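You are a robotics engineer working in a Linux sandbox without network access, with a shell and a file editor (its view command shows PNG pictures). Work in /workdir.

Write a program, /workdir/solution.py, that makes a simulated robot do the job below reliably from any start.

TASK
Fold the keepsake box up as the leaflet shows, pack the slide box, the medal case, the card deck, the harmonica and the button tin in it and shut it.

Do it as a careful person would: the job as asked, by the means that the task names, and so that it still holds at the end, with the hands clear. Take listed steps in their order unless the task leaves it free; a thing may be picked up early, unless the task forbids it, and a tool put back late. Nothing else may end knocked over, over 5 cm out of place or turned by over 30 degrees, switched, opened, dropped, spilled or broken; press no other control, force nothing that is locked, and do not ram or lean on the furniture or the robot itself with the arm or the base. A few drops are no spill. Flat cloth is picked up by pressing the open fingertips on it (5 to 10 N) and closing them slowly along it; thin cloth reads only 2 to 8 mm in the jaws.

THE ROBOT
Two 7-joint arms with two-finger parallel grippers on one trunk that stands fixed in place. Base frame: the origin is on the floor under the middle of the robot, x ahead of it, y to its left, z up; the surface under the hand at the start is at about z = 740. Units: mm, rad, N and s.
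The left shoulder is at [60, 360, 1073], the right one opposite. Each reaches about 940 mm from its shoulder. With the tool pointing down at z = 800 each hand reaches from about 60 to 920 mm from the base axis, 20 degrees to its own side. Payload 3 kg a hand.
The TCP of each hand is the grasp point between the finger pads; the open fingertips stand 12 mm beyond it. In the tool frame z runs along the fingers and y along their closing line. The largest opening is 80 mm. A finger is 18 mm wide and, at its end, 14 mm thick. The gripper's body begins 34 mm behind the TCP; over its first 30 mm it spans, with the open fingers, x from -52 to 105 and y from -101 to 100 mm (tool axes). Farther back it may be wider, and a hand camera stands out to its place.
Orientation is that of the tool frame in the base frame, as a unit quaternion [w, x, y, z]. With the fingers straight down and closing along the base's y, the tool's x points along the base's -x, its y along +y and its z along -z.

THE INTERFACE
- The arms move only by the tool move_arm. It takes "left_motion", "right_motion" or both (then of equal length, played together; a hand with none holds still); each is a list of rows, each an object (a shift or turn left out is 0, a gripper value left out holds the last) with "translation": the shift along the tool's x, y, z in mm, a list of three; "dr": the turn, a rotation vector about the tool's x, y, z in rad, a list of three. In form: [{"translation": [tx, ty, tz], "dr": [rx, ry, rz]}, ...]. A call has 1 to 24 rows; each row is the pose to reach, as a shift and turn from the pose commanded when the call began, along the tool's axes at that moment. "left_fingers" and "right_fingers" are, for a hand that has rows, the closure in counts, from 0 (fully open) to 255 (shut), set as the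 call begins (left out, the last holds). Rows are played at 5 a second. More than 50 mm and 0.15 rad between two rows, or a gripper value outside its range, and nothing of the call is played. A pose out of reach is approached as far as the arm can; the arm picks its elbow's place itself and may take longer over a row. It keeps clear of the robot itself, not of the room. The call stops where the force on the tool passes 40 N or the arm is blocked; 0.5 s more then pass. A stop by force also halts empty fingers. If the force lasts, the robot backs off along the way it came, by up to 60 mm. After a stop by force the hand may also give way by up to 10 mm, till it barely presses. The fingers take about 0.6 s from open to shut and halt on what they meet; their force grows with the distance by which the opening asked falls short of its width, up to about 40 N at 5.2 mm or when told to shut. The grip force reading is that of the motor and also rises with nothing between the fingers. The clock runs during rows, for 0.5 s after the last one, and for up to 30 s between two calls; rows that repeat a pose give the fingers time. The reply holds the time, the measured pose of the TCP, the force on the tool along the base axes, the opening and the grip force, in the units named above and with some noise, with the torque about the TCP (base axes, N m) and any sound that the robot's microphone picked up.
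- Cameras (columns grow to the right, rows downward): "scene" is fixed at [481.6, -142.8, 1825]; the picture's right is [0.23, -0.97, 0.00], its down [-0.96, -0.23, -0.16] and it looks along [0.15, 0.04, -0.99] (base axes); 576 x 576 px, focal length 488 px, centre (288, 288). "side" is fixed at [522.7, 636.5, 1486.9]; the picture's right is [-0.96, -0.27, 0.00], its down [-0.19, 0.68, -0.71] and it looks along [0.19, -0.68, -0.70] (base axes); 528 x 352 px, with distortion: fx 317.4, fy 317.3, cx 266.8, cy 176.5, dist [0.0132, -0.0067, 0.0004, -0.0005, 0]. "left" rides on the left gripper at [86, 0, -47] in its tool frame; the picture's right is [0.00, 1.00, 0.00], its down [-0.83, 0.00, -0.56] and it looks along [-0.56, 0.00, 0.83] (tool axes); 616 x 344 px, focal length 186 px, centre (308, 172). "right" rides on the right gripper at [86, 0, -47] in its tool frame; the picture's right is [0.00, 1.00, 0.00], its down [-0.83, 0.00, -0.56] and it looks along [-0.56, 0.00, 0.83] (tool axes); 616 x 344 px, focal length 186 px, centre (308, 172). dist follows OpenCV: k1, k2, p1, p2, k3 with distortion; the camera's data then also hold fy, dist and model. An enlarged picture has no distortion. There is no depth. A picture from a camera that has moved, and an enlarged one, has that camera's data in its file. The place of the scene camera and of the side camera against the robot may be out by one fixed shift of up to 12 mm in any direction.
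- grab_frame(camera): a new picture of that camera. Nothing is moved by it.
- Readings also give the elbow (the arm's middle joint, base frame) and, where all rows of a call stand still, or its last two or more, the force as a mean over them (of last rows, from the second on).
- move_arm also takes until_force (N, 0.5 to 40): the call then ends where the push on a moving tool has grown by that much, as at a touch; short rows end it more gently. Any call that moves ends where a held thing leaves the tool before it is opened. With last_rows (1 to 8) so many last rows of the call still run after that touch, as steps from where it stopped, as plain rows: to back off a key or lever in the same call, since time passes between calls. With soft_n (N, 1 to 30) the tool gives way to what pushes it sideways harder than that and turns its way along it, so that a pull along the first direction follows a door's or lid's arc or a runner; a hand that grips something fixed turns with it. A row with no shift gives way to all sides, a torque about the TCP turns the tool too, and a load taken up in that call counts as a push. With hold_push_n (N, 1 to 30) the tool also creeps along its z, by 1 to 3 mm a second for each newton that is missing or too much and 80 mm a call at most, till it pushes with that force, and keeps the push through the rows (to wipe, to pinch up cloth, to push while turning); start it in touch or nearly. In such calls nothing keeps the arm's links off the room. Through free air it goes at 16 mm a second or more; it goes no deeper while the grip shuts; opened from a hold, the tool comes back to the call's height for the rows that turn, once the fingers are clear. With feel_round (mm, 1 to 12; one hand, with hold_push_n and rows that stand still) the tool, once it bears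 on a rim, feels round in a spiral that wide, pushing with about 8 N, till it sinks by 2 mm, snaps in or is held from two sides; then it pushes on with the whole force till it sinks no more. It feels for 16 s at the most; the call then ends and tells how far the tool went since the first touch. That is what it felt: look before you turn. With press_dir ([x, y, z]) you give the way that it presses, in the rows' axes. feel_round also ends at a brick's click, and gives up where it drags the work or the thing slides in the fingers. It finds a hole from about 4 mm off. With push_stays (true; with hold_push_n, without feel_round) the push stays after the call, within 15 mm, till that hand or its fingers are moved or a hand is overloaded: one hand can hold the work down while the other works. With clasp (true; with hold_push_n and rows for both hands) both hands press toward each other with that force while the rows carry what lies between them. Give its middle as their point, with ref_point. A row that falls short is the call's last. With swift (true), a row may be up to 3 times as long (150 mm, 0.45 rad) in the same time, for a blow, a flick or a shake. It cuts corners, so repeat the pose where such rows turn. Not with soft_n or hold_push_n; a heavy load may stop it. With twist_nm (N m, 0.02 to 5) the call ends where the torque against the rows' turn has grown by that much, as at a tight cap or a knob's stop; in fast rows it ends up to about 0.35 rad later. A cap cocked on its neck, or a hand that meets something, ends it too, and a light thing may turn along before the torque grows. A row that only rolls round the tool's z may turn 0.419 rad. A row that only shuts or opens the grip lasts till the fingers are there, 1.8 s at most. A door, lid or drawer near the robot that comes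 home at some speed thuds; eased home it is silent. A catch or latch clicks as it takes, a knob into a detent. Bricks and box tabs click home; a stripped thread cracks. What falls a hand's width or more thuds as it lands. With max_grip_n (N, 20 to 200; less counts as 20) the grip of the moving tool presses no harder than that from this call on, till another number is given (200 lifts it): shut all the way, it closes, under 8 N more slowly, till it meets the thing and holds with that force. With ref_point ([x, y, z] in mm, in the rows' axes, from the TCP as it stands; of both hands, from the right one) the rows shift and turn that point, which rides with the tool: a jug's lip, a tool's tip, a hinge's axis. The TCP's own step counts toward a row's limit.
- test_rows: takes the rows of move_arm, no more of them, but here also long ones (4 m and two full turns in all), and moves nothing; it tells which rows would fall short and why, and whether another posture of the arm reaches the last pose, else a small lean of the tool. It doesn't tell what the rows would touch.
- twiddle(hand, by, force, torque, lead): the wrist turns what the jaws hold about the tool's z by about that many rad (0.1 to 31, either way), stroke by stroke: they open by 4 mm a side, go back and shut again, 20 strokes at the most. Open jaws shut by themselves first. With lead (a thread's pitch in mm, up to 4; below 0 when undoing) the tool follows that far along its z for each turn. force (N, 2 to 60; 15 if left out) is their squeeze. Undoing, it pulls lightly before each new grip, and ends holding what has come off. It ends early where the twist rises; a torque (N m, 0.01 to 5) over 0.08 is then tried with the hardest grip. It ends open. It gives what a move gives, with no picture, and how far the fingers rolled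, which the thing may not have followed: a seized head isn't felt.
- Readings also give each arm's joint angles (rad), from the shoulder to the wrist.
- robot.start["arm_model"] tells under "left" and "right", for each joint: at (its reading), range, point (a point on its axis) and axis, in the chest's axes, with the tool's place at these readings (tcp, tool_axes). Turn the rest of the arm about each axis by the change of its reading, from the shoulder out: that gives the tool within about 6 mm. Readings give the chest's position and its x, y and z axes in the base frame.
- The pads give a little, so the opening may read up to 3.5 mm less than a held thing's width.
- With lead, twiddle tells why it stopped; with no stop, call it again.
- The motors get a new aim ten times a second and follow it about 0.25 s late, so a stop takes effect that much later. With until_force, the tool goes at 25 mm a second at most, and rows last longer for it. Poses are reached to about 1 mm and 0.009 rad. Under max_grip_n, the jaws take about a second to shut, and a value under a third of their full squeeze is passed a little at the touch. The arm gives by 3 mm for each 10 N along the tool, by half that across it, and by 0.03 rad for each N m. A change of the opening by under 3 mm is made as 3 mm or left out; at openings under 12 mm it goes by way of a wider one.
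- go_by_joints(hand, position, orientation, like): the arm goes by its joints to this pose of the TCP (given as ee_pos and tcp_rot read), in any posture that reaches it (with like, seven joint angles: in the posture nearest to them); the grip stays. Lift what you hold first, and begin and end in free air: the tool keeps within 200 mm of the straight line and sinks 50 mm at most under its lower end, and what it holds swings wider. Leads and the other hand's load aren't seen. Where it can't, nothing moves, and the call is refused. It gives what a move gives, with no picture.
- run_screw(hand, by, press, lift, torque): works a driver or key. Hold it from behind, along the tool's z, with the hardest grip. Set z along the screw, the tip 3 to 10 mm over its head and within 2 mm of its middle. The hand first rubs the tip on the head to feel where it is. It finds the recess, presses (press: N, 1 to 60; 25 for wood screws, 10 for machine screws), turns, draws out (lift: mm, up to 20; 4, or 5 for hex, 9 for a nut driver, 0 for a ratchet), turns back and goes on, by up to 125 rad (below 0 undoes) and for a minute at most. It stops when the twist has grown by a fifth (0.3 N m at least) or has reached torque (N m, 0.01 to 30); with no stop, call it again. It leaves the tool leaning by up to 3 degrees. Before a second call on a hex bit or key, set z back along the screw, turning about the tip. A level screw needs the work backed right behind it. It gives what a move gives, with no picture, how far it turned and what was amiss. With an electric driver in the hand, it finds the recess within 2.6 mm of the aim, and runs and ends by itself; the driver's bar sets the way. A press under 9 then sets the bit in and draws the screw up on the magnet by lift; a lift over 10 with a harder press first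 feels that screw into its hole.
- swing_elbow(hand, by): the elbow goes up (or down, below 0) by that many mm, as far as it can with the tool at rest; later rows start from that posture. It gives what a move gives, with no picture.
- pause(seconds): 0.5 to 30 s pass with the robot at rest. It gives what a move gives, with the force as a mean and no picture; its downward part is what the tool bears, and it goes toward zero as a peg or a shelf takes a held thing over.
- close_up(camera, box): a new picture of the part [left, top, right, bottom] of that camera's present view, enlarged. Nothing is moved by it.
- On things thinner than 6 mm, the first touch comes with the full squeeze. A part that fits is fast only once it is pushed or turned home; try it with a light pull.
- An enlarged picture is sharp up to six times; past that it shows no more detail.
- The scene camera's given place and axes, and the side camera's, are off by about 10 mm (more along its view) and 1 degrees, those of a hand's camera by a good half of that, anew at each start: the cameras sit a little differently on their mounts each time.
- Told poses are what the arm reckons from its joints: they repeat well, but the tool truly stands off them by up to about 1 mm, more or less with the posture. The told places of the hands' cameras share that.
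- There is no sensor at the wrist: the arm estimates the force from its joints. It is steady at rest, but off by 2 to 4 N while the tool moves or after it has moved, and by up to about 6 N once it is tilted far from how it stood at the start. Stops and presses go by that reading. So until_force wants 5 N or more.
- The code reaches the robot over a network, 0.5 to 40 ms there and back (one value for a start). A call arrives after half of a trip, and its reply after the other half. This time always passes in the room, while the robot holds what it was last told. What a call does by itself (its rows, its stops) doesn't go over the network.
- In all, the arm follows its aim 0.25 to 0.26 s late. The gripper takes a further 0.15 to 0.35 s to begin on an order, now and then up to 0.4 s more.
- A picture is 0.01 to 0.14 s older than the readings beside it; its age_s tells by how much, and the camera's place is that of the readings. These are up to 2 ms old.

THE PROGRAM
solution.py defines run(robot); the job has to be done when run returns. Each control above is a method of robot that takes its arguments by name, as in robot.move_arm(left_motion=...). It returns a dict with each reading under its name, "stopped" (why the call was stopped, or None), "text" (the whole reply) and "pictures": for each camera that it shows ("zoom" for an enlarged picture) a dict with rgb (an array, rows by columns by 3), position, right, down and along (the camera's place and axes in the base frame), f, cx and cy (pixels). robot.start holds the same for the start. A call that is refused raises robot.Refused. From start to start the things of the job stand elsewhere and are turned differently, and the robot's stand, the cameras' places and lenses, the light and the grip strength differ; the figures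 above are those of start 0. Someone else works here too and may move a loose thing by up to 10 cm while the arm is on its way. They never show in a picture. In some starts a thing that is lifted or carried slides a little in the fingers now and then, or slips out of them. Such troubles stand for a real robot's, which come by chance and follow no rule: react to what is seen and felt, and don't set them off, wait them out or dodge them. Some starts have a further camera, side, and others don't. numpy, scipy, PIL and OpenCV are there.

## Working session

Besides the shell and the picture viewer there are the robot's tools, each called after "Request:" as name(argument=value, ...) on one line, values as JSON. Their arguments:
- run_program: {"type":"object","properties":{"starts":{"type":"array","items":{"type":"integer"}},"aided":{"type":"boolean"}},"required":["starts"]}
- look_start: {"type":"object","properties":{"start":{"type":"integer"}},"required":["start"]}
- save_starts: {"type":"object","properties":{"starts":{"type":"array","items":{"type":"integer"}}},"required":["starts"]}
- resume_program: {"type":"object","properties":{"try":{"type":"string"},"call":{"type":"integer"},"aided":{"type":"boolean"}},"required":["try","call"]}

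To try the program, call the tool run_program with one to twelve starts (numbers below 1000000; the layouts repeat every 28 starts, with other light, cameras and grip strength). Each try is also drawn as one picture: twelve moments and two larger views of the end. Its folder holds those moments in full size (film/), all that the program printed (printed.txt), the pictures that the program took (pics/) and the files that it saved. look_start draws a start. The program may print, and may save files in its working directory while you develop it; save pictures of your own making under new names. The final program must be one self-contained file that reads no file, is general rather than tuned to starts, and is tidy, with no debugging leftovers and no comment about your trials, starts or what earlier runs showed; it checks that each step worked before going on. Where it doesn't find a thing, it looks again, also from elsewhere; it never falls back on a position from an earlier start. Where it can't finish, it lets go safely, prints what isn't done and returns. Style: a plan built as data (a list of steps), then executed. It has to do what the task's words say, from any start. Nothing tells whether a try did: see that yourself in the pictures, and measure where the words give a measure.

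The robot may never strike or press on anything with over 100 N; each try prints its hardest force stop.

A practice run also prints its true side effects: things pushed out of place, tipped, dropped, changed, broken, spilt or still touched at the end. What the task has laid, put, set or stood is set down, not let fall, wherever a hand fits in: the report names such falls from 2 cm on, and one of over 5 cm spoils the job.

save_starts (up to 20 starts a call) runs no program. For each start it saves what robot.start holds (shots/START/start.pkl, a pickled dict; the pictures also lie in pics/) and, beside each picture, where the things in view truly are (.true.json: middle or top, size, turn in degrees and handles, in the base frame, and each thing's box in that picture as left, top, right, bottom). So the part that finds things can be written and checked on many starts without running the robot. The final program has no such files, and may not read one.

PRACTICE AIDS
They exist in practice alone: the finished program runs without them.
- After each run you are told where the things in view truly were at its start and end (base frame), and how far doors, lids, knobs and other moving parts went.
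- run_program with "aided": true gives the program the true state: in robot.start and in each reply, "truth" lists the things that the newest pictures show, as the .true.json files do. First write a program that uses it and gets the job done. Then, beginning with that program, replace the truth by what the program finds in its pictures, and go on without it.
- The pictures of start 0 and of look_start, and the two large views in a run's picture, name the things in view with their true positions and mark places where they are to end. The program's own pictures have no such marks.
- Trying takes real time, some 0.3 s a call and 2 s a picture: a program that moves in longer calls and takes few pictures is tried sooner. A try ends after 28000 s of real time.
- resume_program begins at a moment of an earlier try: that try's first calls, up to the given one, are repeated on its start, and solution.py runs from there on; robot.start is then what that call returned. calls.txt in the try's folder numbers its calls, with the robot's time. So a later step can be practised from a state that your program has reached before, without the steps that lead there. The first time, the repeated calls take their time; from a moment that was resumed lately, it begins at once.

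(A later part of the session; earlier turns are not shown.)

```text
start 3: the program ran to its end; ended at 1803 s after 1330 calls; force stops 3, the hardest at 44 N; side effects: none; picture: runs/097_start3/film.png
truly, at the start (base frame, mm): keepsake box middle [671.0, 14.0, 741.0], turned -13.0 degrees; slide box middle [556.0, 502.0, 750.0], turned 146.0 degrees; keepsake box inside top [671.0, 16.0, 743.0], turned -13.0 degrees; medal case middle [727.0, 562.0, 750.0], turned -13.0 degrees; card deck middle [598.0, -293.0, 749.0], turned -10.0 degrees; harmonica middle [734.0, -314.0, 749.0], turned 112.0 degrees; button tin middle [853.0, -152.0, 750.0], turned -177.0 degrees; keepsake box left front ear middle [518.0, -87.0, 741.0], turned to -0.0 degrees (shut 90.0, open 0.0); keepsake box inner wall middle [629.0, -171.0, 741.0], turned to 0.0 degrees (shut 90.0, open 0.0); keepsake box wall top middle [635.0, -143.0, 741.0], turned to -0.0 degrees (shut 90.0, open 0.0); keepsake box front wall middle [642.0, -115.0, 741.0], turned to -0.0 degrees (shut 90.0, open 0.0); keepsake box left lid wing middle [615.0, 296.0, 741.0], turned to 0.0 degrees (shut 90.0, open 0.0); keepsake box left side middle [547.0, 42.0, 741.0], turned to 0.0 degrees (shut 90.0, open 0.0); keepsake box lid middle [728.0, 267.0, 741.0], turned to 0.0 degrees (shut 90.0, open 0.0); keepsake box left back ear middle [576.0, 171.0, 741.0], turned to 0.0 degrees (shut 90.0, open 0.0); keepsake box lid flap middle [755.0, 387.0, 741.0], turned to 0.0 degrees (shut 90.0, open 0.0)
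truly, at the end (base frame, mm): keepsake box middle [618.0, -223.0, 741.0], turned -1.0 degrees; slide box middle [656.0, -261.0, 753.0], turned 89.0 degrees; keepsake box inside top [618.0, -222.0, 743.0], turned -1.0 degrees; medal case middle [662.0, -178.0, 753.0], turned -91.0 degrees; card deck middle [576.0, -257.0, 752.0], turned -1.0 degrees; harmonica middle [585.0, -154.0, 752.0], turned 178.0 degrees; button tin middle [579.0, -198.0, 753.0], turned -87.0 degrees; keepsake box left front ear middle [544.0, -326.0, 767.0], turned to 89.6 degrees (shut 90.0, open 0.0); keepsake box left side middle [516.0, -222.0, 767.0], turned to 90.3 degrees (shut 90.0, open 0.0); keepsake box left lid wing middle [522.0, -218.0, 771.0], turned to 94.4 degrees (shut 90.0, open 0.0); keepsake box wall top middle [616.0, -327.0, 793.0], turned to 89.9 degrees (shut 90.0, open 0.0); keepsake box front wall middle [616.0, -330.0, 767.0], turned to 89.4 degrees (shut 90.0, open 0.0); keepsake box lid flap middle [617.0, -318.0, 770.0], turned to 86.8 degrees (shut 90.0, open 0.0); keepsake box inner wall middle [616.0, -323.0, 767.0], turned to 89.3 degrees (shut 90.0, open 0.0); keepsake box lid middle [618.0, -216.0, 792.0], turned to 92.9 degrees (shut 90.0, open 0.0); keepsake box right front ear middle [689.0, -328.0, 767.0], turned to 89.6 degrees (shut 90.0, open 0.0)
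truly, parts that move: keepsake box left front ear turns from 90 (shut) to 0 (open) degrees: -0 at the start, -76.3 to 142 on the way, 89.6 at the end; keepsake box inner wall turns from 90 (shut) to 0 (open) degrees: 0 at the start, -6.1 to 102.8 on the way, 89.3 at the end; keepsake box wall top turns from 90 (shut) to 0 (open) degrees: -0 at the start, -0.2 to 103.7 on the way, 89.9 at the end; keepsake box front wall turns from 90 (shut) to 0 (open) degrees: -0 at the start, -0.1 to 90.5 on the way, 89.4 at the end; keepsake box left lid wing turns from 90 (shut) to 0 (open) degrees: 0 at the start, 0 to 162 on the way, 94.4 at the end; keepsake box left side turns from 90 (shut) to 0 (open) degrees: 0 at the start, 0 to 161.7 on the way, 90.3 at the end; keepsake box lid turns from 90 (shut) to 0 (open) degrees: 0 at the start, -3.2 to 92.9 on the way, 92.9 at the end; keepsake box left back ear turns from 90 (shut) to 0 (open) degrees: 0 at the start, -76.8 to 149.1 on the way, 89.5 at the end
DONE call 1330 t 1803 real 2432

start 32: the program ran to its end; ended at 1635 s after 1187 calls; force stops 0; side effects: none; picture: runs/097_start32/film.png
truly, at the start (base frame, mm): keepsake box middle [668.0, -31.0, 741.0], turned 21.0 degrees; slide box middle [533.0, 497.0, 750.0], turned -84.0 degrees; keepsake box inside top [667.0, -30.0, 743.0], turned 21.0 degrees; medal case middle [787.0, 420.0, 750.0], turned 131.0 degrees; card deck middle [508.0, -417.0, 749.0], turned -95.0 degrees; harmonica middle [592.0, -393.0, 749.0], turned -106.0 degrees; button tin middle [616.0, -288.0, 750.0], turned -158.0 degrees; keepsake box left front ear middle [596.0, -200.0, 741.0], turned to -0.0 degrees (shut 90.0, open 0.0); keepsake box left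 side middle [549.0, -77.0, 741.0], turned to 0.0 degrees (shut 90.0, open 0.0); keepsake box left lid wing middle [465.0, 173.0, 741.0], turned to 0.0 degrees (shut 90.0, open 0.0); keepsake box lid middle [576.0, 211.0, 741.0], turned to 0.0 degrees (shut 90.0, open 0.0); keepsake box left back ear middle [502.0, 47.0, 741.0], turned to 0.0 degrees (shut 90.0, open 0.0); keepsake box back wall middle [621.0, 92.0, 741.0], turned to -0.0 degrees (shut 90.0, open 0.0); keepsake box front wall middle [715.0, -155.0, 741.0], turned to -0.0 degrees (shut 90.0, open 0.0); keepsake box lid flap middle [532.0, 325.0, 741.0], turned to 0.0 degrees (shut 90.0, open 0.0); keepsake box wall top middle [725.0, -182.0, 741.0], turned to -0.0 degrees (shut 90.0, open 0.0)
truly, at the end (base frame, mm): keepsake box middle [620.0, -213.0, 741.0], turned 0.0 degrees; slide box middle [658.0, -252.0, 753.0], turned -90.0 degrees; keepsake box inside top [620.0, -212.0, 743.0], turned 0.0 degrees; medal case middle [664.0, -172.0, 753.0], turned 90.0 degrees; card deck middle [579.0, -250.0, 752.0], turned 179.0 degrees; harmonica middle [585.0, -143.0, 752.0], turned 180.0 degrees; button tin middle [580.0, -189.0, 753.0], turned -99.0 degrees; keepsake box left front ear middle [546.0, -316.0, 767.0], turned to 89.6 degrees (shut 90.0, open 0.0); keepsake box left side middle [518.0, -213.0, 767.0], turned to 89.5 degrees (shut 90.0, open 0.0); keepsake box left lid wing middle [524.0, -209.0, 772.0], turned to 94.9 degrees (shut 90.0, open 0.0); keepsake box wall top middle [619.0, -317.0, 793.0], turned to 90.0 degrees (shut 90.0, open 0.0); keepsake box front wall middle [619.0, -320.0, 767.0], turned to 89.4 degrees (shut 90.0, open 0.0); keepsake box lid flap middle [619.0, -309.0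, 770.0], turned to 87.0 degrees (shut 90.0, open 0.0); keepsake box inner wall middle [619.0, -313.0, 767.0], turned to 89.2 degrees (shut 90.0, open 0.0); keepsake box lid middle [620.0, -206.0, 792.0], turned to 92.7 degrees (shut 90.0, open 0.0); keepsake box right front ear middle [691.0, -317.0, 767.0], turned to 89.6 degrees (shut 90.0, open 0.0)
truly, parts that move: keepsake box left front ear turns from 90 (shut) to 0 (open) degrees: -0 at the start, -75.9 to 145.3 on the way, 89.6 at the end; keepsake box left side turns from 90 (shut) to 0 (open) degrees: 0 at the start, 0 to 161.6 on the way, 89.5 at the end; keepsake box left lid wing turns from 90 (shut) to 0 (open) degrees: 0 at the start, 0 to 162.5 on the way, 94.9 at the end; keepsake box lid turns from 90 (shut) to 0 (open) degrees: 0 at the start, -1.3 to 92.7 on the way, 92.7 at the end; keepsake box left back ear turns from 90 (shut) to 0 (open) degrees: 0 at the start, -76.3 to 149.6 on the way, 89.4 at the end; keepsake box back wall turns from 90 (shut) to 0 (open) degrees: -0 at the start, -0.5 to 90.5 on the way, 87.6 at the end; keepsake box front wall turns from 90 (shut) to 0 (open) degrees: -0 at the start, -0.1 to 90.5 on the way, 89.4 at the end; keepsake box lid flap turns from 90 (shut) to 0 (open) degrees: 0 at the start, 0 to 100 on the way, 87 at the end
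DONE call 1187 t 1635 real 2188

start 40: the program ran to its end; ended at 1640 s after 1176 calls; force stops 1, the hardest at 40 N; side effects: none; picture: runs/097_start40/film.png
truly, at the start (base frame, mm): keepsake box middle [708.0, 6.0, 741.0], turned -173.0 degrees; slide box middle [570.0, 421.0, 750.0], turned 119.0 degrees; keepsake box inside top [708.0, 4.0, 743.0], turned -173.0 degrees; medal case middle [722.0, 385.0, 750.0], turned 34.0 degrees; card deck middle [524.0, -358.0, 749.0], turned 102.0 degrees; harmonica middle [511.0, -193.0, 749.0], turned 77.0 degrees; button tin middle [907.0, -398.0, 750.0], turned 85.0 degrees; keepsake box right front ear middle [566.0, 122.0, 741.0], turned to -0.0 degrees (shut 90.0, open 0.0); keepsake box inner wall middle [685.0, 194.0, 741.0], turned to 0.0 degrees (shut 90.0, open 0.0); keepsake box wall top middle [688.0, 166.0, 741.0], turned to -0.0 degrees (shut 90.0, open 0.0); keepsake box front wall middle [692.0, 137.0, 741.0], turned to -0.0 degrees (shut 90.0, open 0.0); keepsake box right lid wing middle [623.0, -269.0, 741.0], turned to 0.0 degrees (shut 90.0, open 0.0); keepsake box right back ear middle [598.0, -140.0, 741.0], turned to 0.0 degrees (shut 90.0, open 0.0); keepsake box right side middle [582.0, -10.0, 741.0], turned to 0.0 degrees (shut 90.0, open 0.0); keepsake box lid middle [739.0, -252.0, 741.0], turned to 0.0 degrees (shut 90.0, open 0.0); keepsake box lid flap middle [754.0, -373.0, 741.0], turned to 0.0 degrees (shut 90.0, open 0.0)
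truly, at the end (base frame, mm): keepsake box middle [621.0, 214.0, 741.0], turned 180.0 degrees; slide box middle [661.0, 249.0, 753.0], turned 91.0 degrees; keepsake box inside top [621.0, 213.0, 743.0], turned 180.0 degrees; medal case middle [663.0, 170.0, 753.0], turned -91.0 degrees; card deck middle [580.0, 249.0, 752.0], turned 180.0 degrees; harmonica middle [586.0, 146.0, 752.0], turned 0.0 degrees; button tin middle [579.0, 189.0, 753.0], turned 175.0 degrees; keepsake box right front ear middle [549.0, 318.0, 767.0], turned to 89.6 degrees (shut 90.0, open 0.0); keepsake box right side middle [519.0, 215.0, 767.0], turned to 89.9 degrees (shut 90.0, open 0.0); keepsake box right lid wing middle [525.0, 211.0, 772.0], turned to 94.6 degrees (shut 90.0, open 0.0); keepsake box wall top middle [621.0, 318.0, 793.0], turned to 90.1 degrees (shut 90.0, open 0.0); keepsake box front wall middle [621.0, 321.0, 767.0], turned to 89.4 degrees (shut 90.0, open 0.0); keepsake box lid flap middle [621.0, 310.0, 770.0], turned to 87.0 degrees (shut 90.0, open 0.0); keepsake box inner wall middle [621.0, 314.0, 767.0], turned to 89.1 degrees (shut 90.0, open 0.0); keepsake box lid middle [621.0, 207.0, 792.0], turned to 92.7 degrees (shut 90.0, open 0.0); keepsake box left front ear middle [693.0, 318.0, 767.0], turned to 89.6 degrees (shut 90.0, open 0.0)
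truly, parts that move: keepsake box right front ear turns from 90 (shut) to 0 (open) degrees: -0 at the start, -77.7 to 145.5 on the way, 89.6 at the end; keepsake box inner wall turns from 90 (shut) to 0 (open) degrees: 0 at the start, -6.1 to 100.2 on the way, 89.1 at the end; keepsake box wall top turns from 90 (shut) to 0 (open) degrees: -0 at the start, -0.2 to 106.5 on the way, 90.1 at the end; keepsake box front wall turns from 90 (shut) to 0 (open) degrees: -0 at the start, -0.1 to 90.5 on the way, 89.4 at the end; keepsake box right lid wing turns from 90 (shut) to 0 (open) degrees: 0 at the start, 0 to 161.8 on the way, 94.6 at the end; keepsake box right back ear turns from 90 (shut) to 0 (open) degrees: 0 at the start, -78.2 to 151.7 on the way, 89.5 at the end; keepsake box right side turns from 90 (shut) to 0 (open) degrees: 0 at the start, 0 to 162.1 on the way, 89.9 at the end; keepsake box lid turns from 90 (shut) to 0 (open) degrees: 0 at the start, -1.5 to 92.7 on the way, 92.7 at the end
DONE call 1176 t 1640 real 2112

start 34: the program ran to its end; ended at 1934 s after 1377 calls; force stops 1, the hardest at 40 N; side effects: none; picture: runs/097_start34/film.png
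truly, at the start (base frame, mm): keepsake box middle [662.0, -60.0, 741.0], turned 18.0 degrees; slide box middle [568.0, 487.0, 750.0], turned 12.0 degrees; keepsake box inside top [662.0, -58.0, 743.0], turned 18.0 degrees; medal case middle [788.0, 392.0, 750.0], turned -133.0 degrees; card deck middle [542.0, -384.0, 749.0], turned -47.0 degrees; harmonica middle [697.0, -488.0, 749.0], turned 52.0 degrees; button tin middle [748.0, -371.0, 750.0], turned -124.0 degrees; keepsake box left lid wing middle [468.0, 152.0, 741.0], turned to 0.0 degrees (shut 90.0, open 0.0); keepsake box lid middle [580.0, 186.0, 741.0], turned to 0.0 degrees (shut 90.0, open 0.0); keepsake box left back ear middle [500.0, 25.0, 741.0], turned to 0.0 degrees (shut 90.0, open 0.0); keepsake box lid flap middle [542.0, 302.0, 741.0], turned to 0.0 degrees (shut 90.0, open 0.0); keepsake box back wall middle [621.0, 65.0, 741.0], turned to -0.0 degrees (shut 90.0, open 0.0); keepsake box right lid wing middle [691.0, 226.0, 741.0], turned to 0.0 degrees (shut 90.0, open 0.0); keepsake box left front ear middle [584.0, -226.0, 741.0], turned to -0.0 degrees (shut 90.0, open 0.0); keepsake box right back ear middle [741.0, 105.0, 741.0], turned to 0.0 degrees (shut 90.0, open 0.0); keepsake box left side middle [542.0, -100.0, 741.0], turned to 0.0 degrees (shut 90.0, open 0.0)
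truly, at the end (base frame, mm): keepsake box middle [621.0, -214.0, 741.0], turned 0.0 degrees; slide box middle [658.0, -251.0, 753.0], turned -90.0 degrees; keepsake box inside top [621.0, -212.0, 743.0], turned 0.0 degrees; medal case middle [663.0, -169.0, 753.0], turned 90.0 degrees; card deck middle [582.0, -248.0, 752.0], turned 0.0 degrees; harmonica middle [587.0, -143.0, 752.0], turned 0.0 degrees; button tin middle [581.0, -188.0, 753.0], turned -34.0 degrees; keepsake box left front ear middle [549.0, -318.0, 767.0], turned to 89.6 degrees (shut 90.0, open 0.0); keepsake box left side middle [519.0, -214.0, 767.0], turned to 89.4 degrees (shut 90.0, open 0.0); keepsake box left lid wing middle [525.0, -210.0, 771.0], turned to 94.1 degrees (shut 90.0, open 0.0); keepsake box wall top middle [621.0, -317.0, 793.0], turned to 89.5 degrees (shut 90.0, open 0.0); keepsake box front wall middle [621.0, -321.0, 767.0], turned to 89.4 degrees (shut 90.0, open 0.0); keepsake box inner wall middle [621.0, -314.0, 767.0], turned to 89.7 degrees (shut 90.0, open 0.0); keepsake box lid flap middle [621.0, -309.0, 769.0], turned to 86.7 degrees (shut 90.0, open 0.0); keepsake box lid middle [621.0, -207.0, 791.0], turned to 93.0 degrees (shut 90.0, open 0.0); keepsake box right front ear middle [693.0, -317.0, 767.0], turned to 89.6 degrees (shut 90.0, open 0.0)
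truly, parts that move: keepsake box left lid wing turns from 90 (shut) to 0 (open) degrees: 0 at the start, 0 to 161.3 on the way, 94.1 at the end; keepsake box lid turns from 90 (shut) to 0 (open) degrees: 0 at the start, -1.3 to 93 on the way, 93 at the end; keepsake box left back ear turns from 90 (shut) to 0 (open) degrees: 0 at the start, -77.8 to 152.4 on the way, 89.5 at the end; keepsake box lid flap turns from 90 (shut) to 0 (open) degrees: 0 at the start, 0 to 99.2 on the way, 86.7 at the end; keepsake box back wall turns from 90 (shut) to 0 (open) degrees: -0 at the start, -0.3 to 90.5 on the way, 87.6 at the end; keepsake box right lid wing turns from 90 (shut) to 0 (open) degrees: 0 at the start, 0 to 166.3 on the way, 97.8 at the end; keepsake box left front ear turns from 90 (shut) to 0 (open) degrees: -0 at the start, -77.3 to 145.7 on the way, 89.6 at the end; keepsake box right back ear turns from 90 (shut) to 0 (open) degrees: 0 at the start, -78.4 to 150.1 on the way, 89.5 at the end
DONE call 1377 t 1934 real 2529

start 36: the program ran to its end; ended at 1623 s after 1184 calls; force stops 1, the hardest at 40 N; side effects: none; picture: runs/097_start36/film.png
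truly, at the start (base frame, mm): keepsake box middle [633.0, -10.0, 741.0], turned 8.0 degrees; slide box middle [917.0, 392.0, 750.0], turned -144.0 degrees; keepsake box inside top [633.0, -8.0, 743.0], turned 8.0 degrees; medal case middle [715.0, 524.0, 750.0], turned 117.0 degrees; card deck middle [579.0, -421.0, 749.0], turned 144.0 degrees; harmonica middle [792.0, -394.0, 749.0], turned 56.0 degrees; button tin middle [554.0, -308.0, 750.0], turned 148.0 degrees; keepsake box left front ear middle [526.0, -159.0, 741.0], turned to -0.0 degrees (shut 90.0, open 0.0); keepsake box inner wall middle [660.0, -197.0, 741.0], turned to 0.0 degrees (shut 90.0, open 0.0); keepsake box wall top middle [656.0, -169.0, 741.0], turned to -0.0 degrees (shut 90.0, open 0.0); keepsake box lid middle [596.0, 247.0, 741.0], turned to 0.0 degrees (shut 90.0, open 0.0); keepsake box front wall middle [652.0, -141.0, 741.0], turned to -0.0 degrees (shut 90.0, open 0.0); keepsake box back wall middle [614.0, 121.0, 741.0], turned to -0.0 degrees (shut 90.0, open 0.0); keepsake box left lid wing middle [480.0, 234.0, 741.0], turned to 0.0 degrees (shut 90.0, open 0.0); keepsake box right lid wing middle [712.0, 267.0, 741.0], turned to 0.0 degrees (shut 90.0, open 0.0); keepsake box left back ear middle [489.0, 103.0, 741.0], turned to 0.0 degrees (shut 90.0, open 0.0)
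truly, at the end (base frame, mm): keepsake box middle [619.0, -218.0, 741.0], turned 0.0 degrees; slide box middle [659.0, -256.0, 753.0], turned 91.0 degrees; keepsake box inside top [619.0, -216.0, 743.0], turned 0.0 degrees; medal case middle [662.0, -172.0, 753.0], turned 90.0 degrees; card deck middle [577.0, -255.0, 752.0], turned -180.0 degrees; harmonica middle [584.0, -148.0, 752.0], turned 0.0 degrees; button tin middle [577.0, -191.0, 753.0], turned -121.0 degrees; keepsake box left front ear middle [548.0, -322.0, 767.0], turned to 89.6 degrees (shut 90.0, open 0.0); keepsake box left side middle [518.0, -219.0, 767.0], turned to 89.3 degrees (shut 90.0, open 0.0); keepsake box left lid wing middle [524.0, -215.0, 771.0], turned to 96.0 degrees (shut 90.0, open 0.0); keepsake box wall top middle [620.0, -321.0, 793.0], turned to 89.3 degrees (shut 90.0, open 0.0); keepsake box front wall middle [620.0, -325.0, 767.0], turned to 89.4 degrees (shut 90.0, open 0.0); keepsake box lid flap middle [620.0, -313.0, 770.0], turned to 86.9 degrees (shut 90.0, open 0.0); keepsake box inner wall middle [620.0, -317.0, 768.0], turned to 89.9 degrees (shut 90.0, open 0.0); keepsake box lid middle [619.0, -211.0, 792.0], turned to 92.9 degrees (shut 90.0, open 0.0); keepsake box left back ear middle [545.0, -115.0, 767.0], turned to 89.4 degrees (shut 90.0, open 0.0)
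truly, parts that move: keepsake box left front ear turns from 90 (shut) to 0 (open) degrees: -0 at the start, -76.3 to 143.8 on the way, 89.6 at the end; keepsake box inner wall turns from 90 (shut) to 0 (open) degrees: 0 at the start, 0 to 100.6 on the way, 89.9 at the end; keepsake box wall top turns from 90 (shut) to 0 (open) degrees: -0 at the start, -0.2 to 98.3 on the way, 89.3 at the end; keepsake box lid turns from 90 (shut) to 0 (open) degrees: 0 at the start, -1.3 to 92.9 on the way, 92.9 at the end; keepsake box front wall turns from 90 (shut) to 0 (open) degrees: -0 at the start, -0.1 to 90.6 on the way, 89.4 at the end; keepsake box back wall turns from 90 (shut) to 0 (open) degrees: -0 at the start, -0.1 to 90.5 on the way, 87.6 at the end; keepsake box left lid wing turns from 90 (shut) to 0 (open) degrees: 0 at the start, 0 to 164.9 on the way, 96 at the end; keepsake box right lid wing turns from 90 (shut) to 0 (open) degrees: 0 at the start, 0 to 165.9 on the way, 96.2 at the end
DONE call 1184 t 1623 real 2077

start 11: the program ran to its end; ended at 1666 s after 1263 calls; force stops 3, the hardest at 48 N; side effects: none; picture: runs/097_start11/film.png
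truly, at the start (base frame, mm): keepsake box middle [648.0, -28.0, 741.0], turned 12.0 degrees; slide box middle [778.0, 350.0, 750.0], turned 24.0 degrees; keepsake box inside top [647.0, -26.0, 743.0], turned 12.0 degrees; medal case middle [816.0, 471.0, 750.0], turned 131.0 degrees; card deck middle [936.0, -364.0, 749.0], turned -176.0 degrees; harmonica middle [667.0, -432.0, 749.0], turned 163.0 degrees; button tin middle [753.0, -316.0, 750.0], turned -52.0 degrees; keepsake box left lid wing middle [479.0, 206.0, 741.0], turned to 0.0 degrees (shut 90.0, open 0.0); keepsake box left front ear middle [550.0, -183.0, 741.0], turned to -0.0 degrees (shut 90.0, open 0.0); keepsake box lid middle [595.0, 226.0, 741.0], turned to -0.0 degrees (shut 90.0, open 0.0); keepsake box left back ear middle [497.0, 76.0, 741.0], turned to 0.0 degrees (shut 90.0, open 0.0); keepsake box back wall middle [621.0, 102.0, 741.0], turned to -0.0 degrees (shut 90.0, open 0.0); keepsake box left side middle [523.0, -53.0, 741.0], turned to 0.0 degrees (shut 90.0, open 0.0); keepsake box lid flap middle [570.0, 346.0, 741.0], turned to 0.0 degrees (shut 90.0, open 0.0); keepsake box wall top middle [680.0, -185.0, 741.0], turned to -0.0 degrees (shut 90.0, open 0.0); keepsake box front wall middle [675.0, -157.0, 741.0], turned to -0.0 degrees (shut 90.0, open 0.0)
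truly, at the end (base frame, mm): keepsake box middle [620.0, -219.0, 741.0], turned 0.0 degrees; slide box middle [659.0, -255.0, 753.0], turned -91.0 degrees; keepsake box inside top [620.0, -217.0, 743.0], turned 0.0 degrees; medal case middle [663.0, -174.0, 753.0], turned 90.0 degrees; card deck middle [579.0, -255.0, 752.0], turned 180.0 degrees; harmonica middle [586.0, -148.0, 752.0], turned 180.0 degrees; button tin middle [582.0, -194.0, 753.0], turned 38.0 degrees; keepsake box left front ear middle [548.0, -322.0, 767.0], turned to 89.6 degrees (shut 90.0, open 0.0); keepsake box left side middle [519.0, -218.0, 767.0], turned to 90.4 degrees (shut 90.0, open 0.0); keepsake box left lid wing middle [525.0, -215.0, 772.0], turned to 94.3 degrees (shut 90.0, open 0.0); keepsake box wall top middle [620.0, -322.0, 793.0], turned to 89.7 degrees (shut 90.0, open 0.0); keepsake box front wall middle [620.0, -326.0, 767.0], turned to 89.4 degrees (shut 90.0, open 0.0); keepsake box lid flap middle [620.0, -314.0, 770.0], turned to 87.0 degrees (shut 90.0, open 0.0); keepsake box inner wall middle [620.0, -318.0, 767.0], turned to 89.5 degrees (shut 90.0, open 0.0); keepsake box lid middle [620.0, -212.0, 792.0], turned to 92.7 degrees (shut 90.0, open 0.0); keepsake box right front ear middle [692.0, -323.0, 767.0], turned to 89.6 degrees (shut 90.0, open 0.0)
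truly, parts that move: keepsake box left lid wing turns from 90 (shut) to 0 (open) degrees: 0 at the start, 0 to 161.2 on the way, 94.3 at the end; keepsake box left front ear turns from 90 (shut) to 0 (open) degrees: -0 at the start, -74.6 to 142.8 on the way, 89.6 at the end; keepsake box lid turns from 90 (shut) to 0 (open) degrees: -0 at the start, -1.4 to 92.7 on the way, 92.7 at the end; keepsake box left back ear turns from 90 (shut) to 0 (open) degrees: 0 at the start, -75.1 to 149.7 on the way, 89.5 at the end; keepsake box back wall turns from 90 (shut) to 0 (open) degrees: -0 at the start, -0.4 to 90.5 on the way, 87.6 at the end; keepsake box left side turns from 90 (shut) to 0 (open) degrees: 0 at the start, 0 to 161.2 on the way, 90.4 at the end; keepsake box lid flap turns from 90 (shut) to 0 (open) degrees: 0 at the start, 0 to 101.6 on the way, 87 at the end; keepsake box wall top turns from 90 (shut) to 0 (open) degrees: -0 at the start, -0.2 to 99.7 on the way, 89.7 at the end
DONE call 1263 t 1666 real 2146

start 13: the program ran to its end; ended at 1713 s after 1380 calls; force stops 4, the hardest at 49 N; side effects: none; picture: runs/097_start13/film.png
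truly, at the start (base frame, mm): keepsake box middle [662.0, -2.0, 741.0], turned 4.0 degrees; slide box middle [644.0, 477.0, 750.0], turned 56.0 degrees; keepsake box inside top [662.0, -1.0, 743.0], turned 4.0 degrees; medal case middle [775.0, 505.0, 750.0], turned -126.0 degrees; card deck middle [663.0, -400.0, 749.0], turned 33.0 degrees; harmonica middle [857.0, -293.0, 749.0], turned -40.0 degrees; button tin middle [776.0, -458.0, 750.0], turned -173.0 degrees; keepsake box lid middle [645.0, 256.0, 741.0], turned to 0.0 degrees (shut 90.0, open 0.0); keepsake box back wall middle [653.0, 130.0, 741.0], turned to -0.0 degrees (shut 90.0, open 0.0); keepsake box right lid wing middle [762.0, 267.0, 741.0], turned to 0.0 degrees (shut 90.0, open 0.0); keepsake box left lid wing middle [528.0, 252.0, 741.0], turned to 0.0 degrees (shut 90.0, open 0.0); keepsake box right back ear middle [780.0, 137.0, 741.0], turned to 0.0 degrees (shut 90.0, open 0.0); keepsake box left back ear middle [527.0, 121.0, 741.0], turned to 0.0 degrees (shut 90.0, open 0.0); keepsake box lid flap middle [637.0, 379.0, 741.0], turned to 0.0 degrees (shut 90.0, open 0.0); keepsake box left front ear middle [543.0, -143.0, 741.0], turned to -0.0 degrees (shut 90.0, open 0.0); keepsake box inner wall middle [674.0, -192.0, 741.0], turned to 0.0 degrees (shut 90.0, open 0.0)
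truly, at the end (base frame, mm): keepsake box middle [619.0, -212.0, 741.0], turned -1.0 degrees; slide box middle [658.0, -250.0, 753.0], turned -91.0 degrees; keepsake box inside top [619.0, -210.0, 743.0], turned -1.0 degrees; medal case middle [663.0, -168.0, 753.0], turned 89.0 degrees; card deck middle [580.0, -248.0, 752.0], turned 0.0 degrees; harmonica middle [585.0, -142.0, 752.0], turned -1.0 degrees; button tin middle [581.0, -189.0, 753.0], turned -83.0 degrees; keepsake box left front ear middle [546.0, -315.0, 767.0], turned to 89.6 degrees (shut 90.0, open 0.0); keepsake box left side middle [518.0, -211.0, 767.0], turned to 89.9 degrees (shut 90.0, open 0.0); keepsake box left lid wing middle [524.0, -207.0, 771.0], turned to 94.0 degrees (shut 90.0, open 0.0); keepsake box wall top middle [618.0, -316.0, 793.0], turned to 89.6 degrees (shut 90.0, open 0.0); keepsake box front wall middle [618.0, -319.0, 767.0], turned to 89.4 degrees (shut 90.0, open 0.0); keepsake box inner wall middle [618.0, -312.0, 767.0], turned to 89.6 degrees (shut 90.0, open 0.0); keepsake box lid flap middle [618.0, -307.0, 769.0], turned to 86.7 degrees (shut 90.0, open 0.0); keepsake box lid middle [619.0, -205.0, 791.0], turned to 93.0 degrees (shut 90.0, open 0.0); keepsake box right front ear middle [690.0, -316.0, 767.0], turned to 89.6 degrees (shut 90.0, open 0.0)
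truly, parts that move: keepsake box lid turns from 90 (shut) to 0 (open) degrees: 0 at the start, -1.3 to 93 on the way, 93 at the end; keepsake box back wall turns from 90 (shut) to 0 (open) degrees: -0 at the start, -0.3 to 90.5 on the way, 87.6 at the end; keepsake box right lid wing turns from 90 (shut) to 0 (open) degrees: 0 at the start, 0 to 161.1 on the way, 93.7 at the end; keepsake box left lid wing turns from 90 (shut) to 0 (open) degrees: 0 at the start, 0 to 161.7 on the way, 94 at the end; keepsake box right back ear turns from 90 (shut) to 0 (open) degrees: 0 at the start, -78.3 to 150.2 on the way, 89.5 at the end; keepsake box left back ear turns from 90 (shut) to 0 (open) degrees: 0 at the start, -78.5 to 149.2 on the way, 89.5 at the end; keepsake box lid flap turns from 90 (shut) to 0 (open) degrees: 0 at the start, 0 to 95.8 on the way, 86.7 at the end; keepsake box left front ear turns from 90 (shut) to 0 (open) degrees: -0 at the start, -78 to 142.9 on the way, 89.6 at the end
DONE call 1380 t 1713 real 2207

start 10: the program ran to its end; ended at 1634 s after 1181 calls; force stops 1, the hardest at 40 N; side effects: none; picture: runs/097_start10/film.png
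truly, at the start (base frame, mm): keepsake box middle [622.0, -43.0, 741.0], turned -4.0 degrees; slide box middle [656.0, 464.0, 750.0], turned 52.0 degrees; keepsake box inside top [622.0, -42.0, 743.0], turned -4.0 degrees; medal case middle [811.0, 419.0, 750.0], turned -10.0 degrees; card deck middle [537.0, -503.0, 749.0], turned -175.0 degrees; harmonica middle [652.0, -360.0, 749.0], turned 114.0 degrees; button tin middle [883.0, -291.0, 750.0], turned -138.0 degrees; keepsake box inner wall middle [607.0, -232.0, 741.0], turned to 0.0 degrees (shut 90.0, open 0.0); keepsake box left front ear middle [485.0, -166.0, 741.0], turned to -0.0 degrees (shut 90.0, open 0.0); keepsake box wall top middle [610.0, -204.0, 741.0], turned to -0.0 degrees (shut 90.0, open 0.0); keepsake box left back ear middle [505.0, 97.0, 741.0], turned to 0.0 degrees (shut 90.0, open 0.0); keepsake box back wall middle [632.0, 88.0, 741.0], turned to -0.0 degrees (shut 90.0, open 0.0); keepsake box front wall middle [612.0, -175.0, 741.0], turned to -0.0 degrees (shut 90.0, open 0.0); keepsake box left lid wing middle [524.0, 227.0, 741.0], turned to 0.0 degrees (shut 90.0, open 0.0); keepsake box lid middle [641.0, 215.0, 741.0], turned to 0.0 degrees (shut 90.0, open 0.0); keepsake box left side middle [495.0, -34.0, 741.0], turned to 0.0 degrees (shut 90.0, open 0.0)
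truly, at the end (base frame, mm): keepsake box middle [619.0, -211.0, 741.0], turned 0.0 degrees; slide box middle [658.0, -249.0, 753.0], turned -91.0 degrees; keepsake box inside top [619.0, -209.0, 743.0], turned 0.0 degrees; medal case middle [662.0, -166.0, 753.0], turned -90.0 degrees; card deck middle [576.0, -248.0, 752.0], turned 180.0 degrees; harmonica middle [589.0, -141.0, 752.0], turned 180.0 degrees; button tin middle [579.0, -186.0, 753.0], turned -48.0 degrees; keepsake box left front ear middle [546.0, -314.0, 767.0], turned to 89.6 degrees (shut 90.0, open 0.0); keepsake box left side middle [518.0, -210.0, 767.0], turned to 89.9 degrees (shut 90.0, open 0.0); keepsake box left lid wing middle [524.0, -206.0, 771.0], turned to 95.8 degrees (shut 90.0, open 0.0); keepsake box wall top middle [619.0, -314.0, 793.0], turned to 90.1 degrees (shut 90.0, open 0.0); keepsake box front wall middle [619.0, -318.0, 767.0], turned to 89.4 degrees (shut 90.0, open 0.0); keepsake box inner wall middle [619.0, -310.0, 767.0], turned to 89.1 degrees (shut 90.0, open 0.0); keepsake box lid flap middle [619.0, -306.0, 769.0], turned to 86.7 degrees (shut 90.0, open 0.0); keepsake box lid middle [619.0, -204.0, 791.0], turned to 93.1 degrees (shut 90.0, open 0.0); keepsake box right front ear middle [691.0, -314.0, 767.0], turned to 89.6 degrees (shut 90.0, open 0.0)
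truly, parts that move: keepsake box inner wall turns from 90 (shut) to 0 (open) degrees: 0 at the start, -6.1 to 100.6 on the way, 89.1 at the end; keepsake box left front ear turns from 90 (shut) to 0 (open) degrees: -0 at the start, -77.3 to 144 on the way, 89.6 at the end; keepsake box wall top turns from 90 (shut) to 0 (open) degrees: -0 at the start, -0.2 to 106.4 on the way, 90.1 at the end; keepsake box left back ear turns from 90 (shut) to 0 (open) degrees: 0 at the start, -77.7 to 150.6 on the way, 89.5 at the end; keepsake box back wall turns from 90 (shut) to 0 (open) degrees: -0 at the start, -0.1 to 90.5 on the way, 87.6 at the end; keepsake box front wall turns from 90 (shut) to 0 (open) degrees: -0 at the start, -0.1 to 90.5 on the way, 89.4 at the end; keepsake box left lid wing turns from 90 (shut) to 0 (open) degrees: 0 at the start, 0 to 163.8 on the way, 95.8 at the end; keepsake box lid turns from 90 (shut) to 0 (open) degrees: 0 at the start, -1.3 to 93.1 on the way, 93.1 at the end
DONE call 1181 t 1634 real 2112

start 33: the program ran to its end; ended at 1681 s after 1281 calls; force stops 3, the hardest at 47 N; side effects: none; picture: runs/097_start33/film.png
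truly, at the start (base frame, mm): keepsake box middle [604.0, -97.0, 741.0], turned -6.0 degrees; slide box middle [520.0, 317.0, 750.0], turned -32.0 degrees; keepsake box inside top [604.0, -95.0, 743.0], turned -6.0 degrees; medal case middle [684.0, 371.0, 750.0], turned -71.0 degrees; card deck middle [502.0, -373.0, 749.0], turned -84.0 degrees; harmonica middle [858.0, -383.0, 749.0], turned 59.0 degrees; button tin middle [606.0, -476.0, 750.0], turned -9.0 degrees; keepsake box left lid wing middle [512.0, 176.0, 741.0], turned to 0.0 degrees (shut 90.0, open 0.0); keepsake box left back ear middle [490.0, 47.0, 741.0], turned to 0.0 degrees (shut 90.0, open 0.0); keepsake box lid middle [629.0, 161.0, 741.0], turned to 0.0 degrees (shut 90.0, open 0.0); keepsake box back wall middle [616.0, 35.0, 741.0], turned to -0.0 degrees (shut 90.0, open 0.0); keepsake box lid flap middle [640.0, 283.0, 741.0], turned to 0.0 degrees (shut 90.0, open 0.0); keepsake box right lid wing middle [746.0, 153.0, 741.0], turned to 0.0 degrees (shut 90.0, open 0.0); keepsake box left side middle [477.0, -84.0, 741.0], turned to 0.0 degrees (shut 90.0, open 0.0); keepsake box left front ear middle [464.0, -216.0, 741.0], turned to -0.0 degrees (shut 90.0, open 0.0); keepsake box right back ear middle [743.0, 22.0, 741.0], turned to 0.0 degrees (shut 90.0, open 0.0)
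truly, at the end (base frame, mm): keepsake box middle [620.0, -207.0, 741.0], turned -1.0 degrees; slide box middle [657.0, -247.0, 753.0], turned -91.0 degrees; keepsake box inside top [620.0, -205.0, 743.0], turned -1.0 degrees; medal case middle [663.0, -166.0, 753.0], turned -90.0 degrees; card deck middle [579.0, -245.0, 752.0], turned 179.0 degrees; harmonica middle [586.0, -138.0, 752.0], turned 0.0 degrees; button tin middle [579.0, -183.0, 753.0], turned 81.0 degrees; keepsake box left front ear middle [547.0, -310.0, 767.0], turned to 89.6 degrees (shut 90.0, open 0.0); keepsake box left side middle [519.0, -206.0, 767.0], turned to 89.7 degrees (shut 90.0, open 0.0); keepsake box left lid wing middle [524.0, -202.0, 770.0], turned to 92.4 degrees (shut 90.0, open 0.0); keepsake box wall top middle [619.0, -311.0, 793.0], turned to 89.5 degrees (shut 90.0, open 0.0); keepsake box front wall middle [619.0, -314.0, 767.0], turned to 89.4 degrees (shut 90.0, open 0.0); keepsake box inner wall middle [619.0, -307.0, 768.0], turned to 89.7 degrees (shut 90.0, open 0.0); keepsake box lid flap middle [619.0, -302.0, 766.0], turned to 86.0 degrees (shut 90.0, open 0.0); keepsake box lid middle [620.0, -200.0, 790.0], turned to 93.8 degrees (shut 90.0, open 0.0); keepsake box right front ear middle [691.0, -311.0, 767.0], turned to 89.6 degrees (shut 90.0, open 0.0)
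truly, parts that move: keepsake box left lid wing turns from 90 (shut) to 0 (open) degrees: 0 at the start, 0 to 158.1 on the way, 92.4 at the end; keepsake box left back ear turns from 90 (shut) to 0 (open) degrees: 0 at the start, -77 to 150.3 on the way, 89.5 at the end; keepsake box lid turns from 90 (shut) to 0 (open) degrees: 0 at the start, -1.3 to 93.8 on the way, 93.8 at the end; keepsake box back wall turns from 90 (shut) to 0 (open) degrees: -0 at the start, -0.3 to 90.5 on the way, 87.6 at the end; keepsake box lid flap turns from 90 (shut) to 0 (open) degrees: 0 at the start, 0 to 92.6 on the way, 86 at the end; keepsake box right lid wing turns from 90 (shut) to 0 (open) degrees: 0 at the start, 0 to 165.2 on the way, 96.4 at the end; keepsake box left side turns from 90 (shut) to 0 (open) degrees: 0 at the start, 0 to 161.8 on the way, 89.7 at the end; keepsake box left front ear turns from 90 (shut) to 0 (open) degrees: -0 at the start, -76.5 to 144.9 on the way, 89.6 at the end
DONE call 1281 t 1681 real 2143
```

```bash
cd /workdir; cp -r src src_097; for d in runs/097_start*; do echo "== $d"; grep -E "STOP|CHEAT|FAILED|GAVE|REFUSED|> let_go|> seek|swing_elbow|> put_down" $d/log.txt | grep -v "held thing left" | grep -v "changed by as much" | cut -c1-210; done
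```

```text
== runs/097_start0
#59 75s  > put_down left medal case [800.0, 440.0, 0.0]
#72 93s  > put_down left slide box [620.0, 470.0, 0.0]
#108 134s   STOP move_arm stopped in row 3 (right hand): the force on the tool passed its limit at 40 N (the readings are | T 681 -170 12 NS=8
#734 948s   STOP move_arm stopped in row 3 (left hand): the force on the tool passed its limit at 40 N (the readings are  | T 640 -40 -2 NS=90 nbe=87 FS=90 fbe=87 FWg=8
#861 1105s   STOP move_arm stopped in row 2 (left hand): the force on the tool passed its limit at 43 N (the readings are  | T 639 -41 -1 NS=90 nbe=87 NW=10 FS=90 fbe=86 FWg=98
== runs/097_start1
#59 74s  > put_down left medal case [755.0, 455.0, 0.0]
== runs/097_start10
#180 228s   STOP move_arm stopped in row 3 (right hand): the force on the tool passed its limit at 40 N (the readings are | T 600 -30 0 NS=69 FS=5
== runs/097_start11
#59 73s  > put_down left slide box [695.0, 470.0, 0.0]
#128 157s   STOP move_arm stopped in row 3 (right hand): the force on the tool passed its limit at 48 N (the readings are | T 649 -27 12 NS=22
#533 697s   STOP move_arm stopped in row 3 (right hand): the force on the tool passed its limit at 41 N (the readings are | T 649 -30 0 WT=17 IW=7 NS=89 nfe=82 nbe=86 FS=88 ffe=83 fbe=87
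#842 1097s   STOP move_arm stopped in row 1 (left hand): the force on the tool passed its limit at 40 N (the readings are  | T 653 -29 0 NS=92 nbe=85 NW=3 FS=90 fbe=87 FWg=98
== runs/097_start13
#76 88s   STOP move_arm stopped in row 2 (right hand): the force on the tool passed its limit at 40 N (the readings are | T 665 -1 4 NS=3
#127 143s   STOP move_arm stopped in row 2 (right hand): the force on the tool passed its limit at 40 N (the readings are | T 693 4 7 NS=24
#931 1126s   STOP move_arm stopped in row 1 (left hand): the force on the tool passed its limit at 40 N (the readings are  | T 653 -32 0 NS=90 nbe=86 NW=1 FS=90 fbe=86 FWg=94
#967 1167s   STOP move_arm stopped in row 2 (left hand): the force on the tool passed its limit at 49 N (the readings are  | T 654 -33 0 NS=90 nbe=86 NW=29 FS=90 fbe=86 FWg=94
== runs/097_start3
#59 74s  > put_down right harmonica [740.0, -325.0, 0.0]
#72 93s  > put_down right card deck [590.0, -340.0, 0.0]
#137 180s   STOP move_arm stopped in row 3 (right hand): the force on the tool passed its limit at 40 N (the readings are | T 675 13 -13 NS=29
#270 344s   STOP move_arm stopped in row 2 (right hand): the force on the tool passed its limit at 40 N (the readings are | T 588 -29 -4 NS=69 FS=64
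#901 1184s   STOP move_arm stopped in row 2 (left hand): the force on the tool passed its limit at 44 N (the readings are  | T 652 -31 0 NS=92 nbe=85 NW=38 FS=90 fbe=87 FWg=97
#1268 1680s   STOP move_arm stopped in row 10 (right hand): the arm was blocked (forearm on something outside); the command | T 618 -207 0 tilt1 WT=90 BW=87 LID=8 FL=44 NS=90 nbe=89 NW=95 fbe=89 FWg=96
#1268 1680s  > let_go
#1279 1707s   STOP move_arm stopped in row 10 (right hand): the arm was blocked (forearm on something outside); the command | T 618 -208 0 tilt2 WT=90 BW=88 LID=7 FL=42 NS=90 nbe=90 NW=95 fbe=90 FWg=96
#1279 1707s  > let_go
== runs/097_start32
#59 72s  > put_down right button tin [695.0, -340.0, 0.0]
#1019 1378s   sight harmonica FAILED [565.4  39.4   0.2] err [0.4 0.4 0.2] [0.34]
#1019 1378s  > seek harmonica
#1022 1381s   sight harmonica FAILED [565.4  39.4   0.2] err [0.4 0.4 0.2] [0.0]
== runs/097_start33
#59 74s  > put_down left medal case [680.0, 455.0, 0.0]
#72 94s  > put_down left slide box [515.0, 470.0, 0.0]
#147 181s   STOP move_arm stopped in row 3 (right hand): the force on the tool passed its limit at 47 N (the readings are | T 604 -97 -5 NS=35
#502 659s   STOP move_arm stopped in row 3 (right hand): the force on the tool passed its limit at 44 N (the readings are | T 593 -29 0 WT=3 IW=-1 NS=89 nfe=83 nbe=86 FS=88 ffe=82 fbe=86
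#885 1131s   STOP move_arm stopped in row 2 (left hand): the force on the tool passed its limit at 46 N (the readings are  | T 582 -35 0 NS=90 nbe=86 NW=32 FS=90 fbe=85 FWg=97
#1057 1350s  > seek medal case
== runs/097_start34
#1144 1594s  > seek medal case
#1214 1684s   STOP move_arm stopped in row 13 (left hand): the force on the tool passed its limit at 40 N (the readings are | T 594 -23 0 FW=89 WT=91 IW=89 NS=91 nfe=90 FS=90 ffe=90 fbe=86
#1235 1709s  > seek card deck
== runs/097_start36
#1089 1458s   STOP move_arm stopped in row 3 (right hand): the force on the tool passed its limit at 40 N (the readings are | T 649 -28 0 FW=89 WT=90 IW=89 NS=90 nfe=90 nbe=83 FS=90 ffe=90
#1089 1458s  > let_go
== runs/097_start40
#59 72s  > put_down left harmonica [530.0, 470.0, 0.0]
#72 91s  > put_down left card deck [680.0, 485.0, 0.0]
#808 1120s   STOP move_arm stopped in row 1 (right hand): the force on the tool passed its limit at 40 N (the readings are | T 579 -31 0 NS=90 nbe=87 NW=31 FS=90 fbe=87 FWg=97
== runs/097_start9
#59 75s  > put_down left medal case [800.0, 440.0, 0.0]
#72 94s  > put_down left slide box [680.0, 470.0, 0.0]
#105 133s   STOP move_arm stopped in row 3 (right hand): the force on the tool passed its limit at 43 N (the readings are | T 689 -139 18 NS=6
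#136 166s   STOP pause stopped (right hand): the force on the tool passed its limit at 47 N (the readings are from aft | T 692 -138 18 NS=21
#548 704s   STOP move_arm stopped in row 3 (right hand): the force on the tool passed its limit at 42 N (the readings are | T 649 -30 0 IW=16 NS=91 nfe=83 nbe=87 FS=88 ffe=84 fbe=87
#912 1181s   STOP move_arm stopped in row 1 (left hand): the force on the tool passed its limit at 42 N (the readings are  | T 651 -30 0 NS=91 nbe=86 NW=10 FS=89 fbe=86 FWg=96
```

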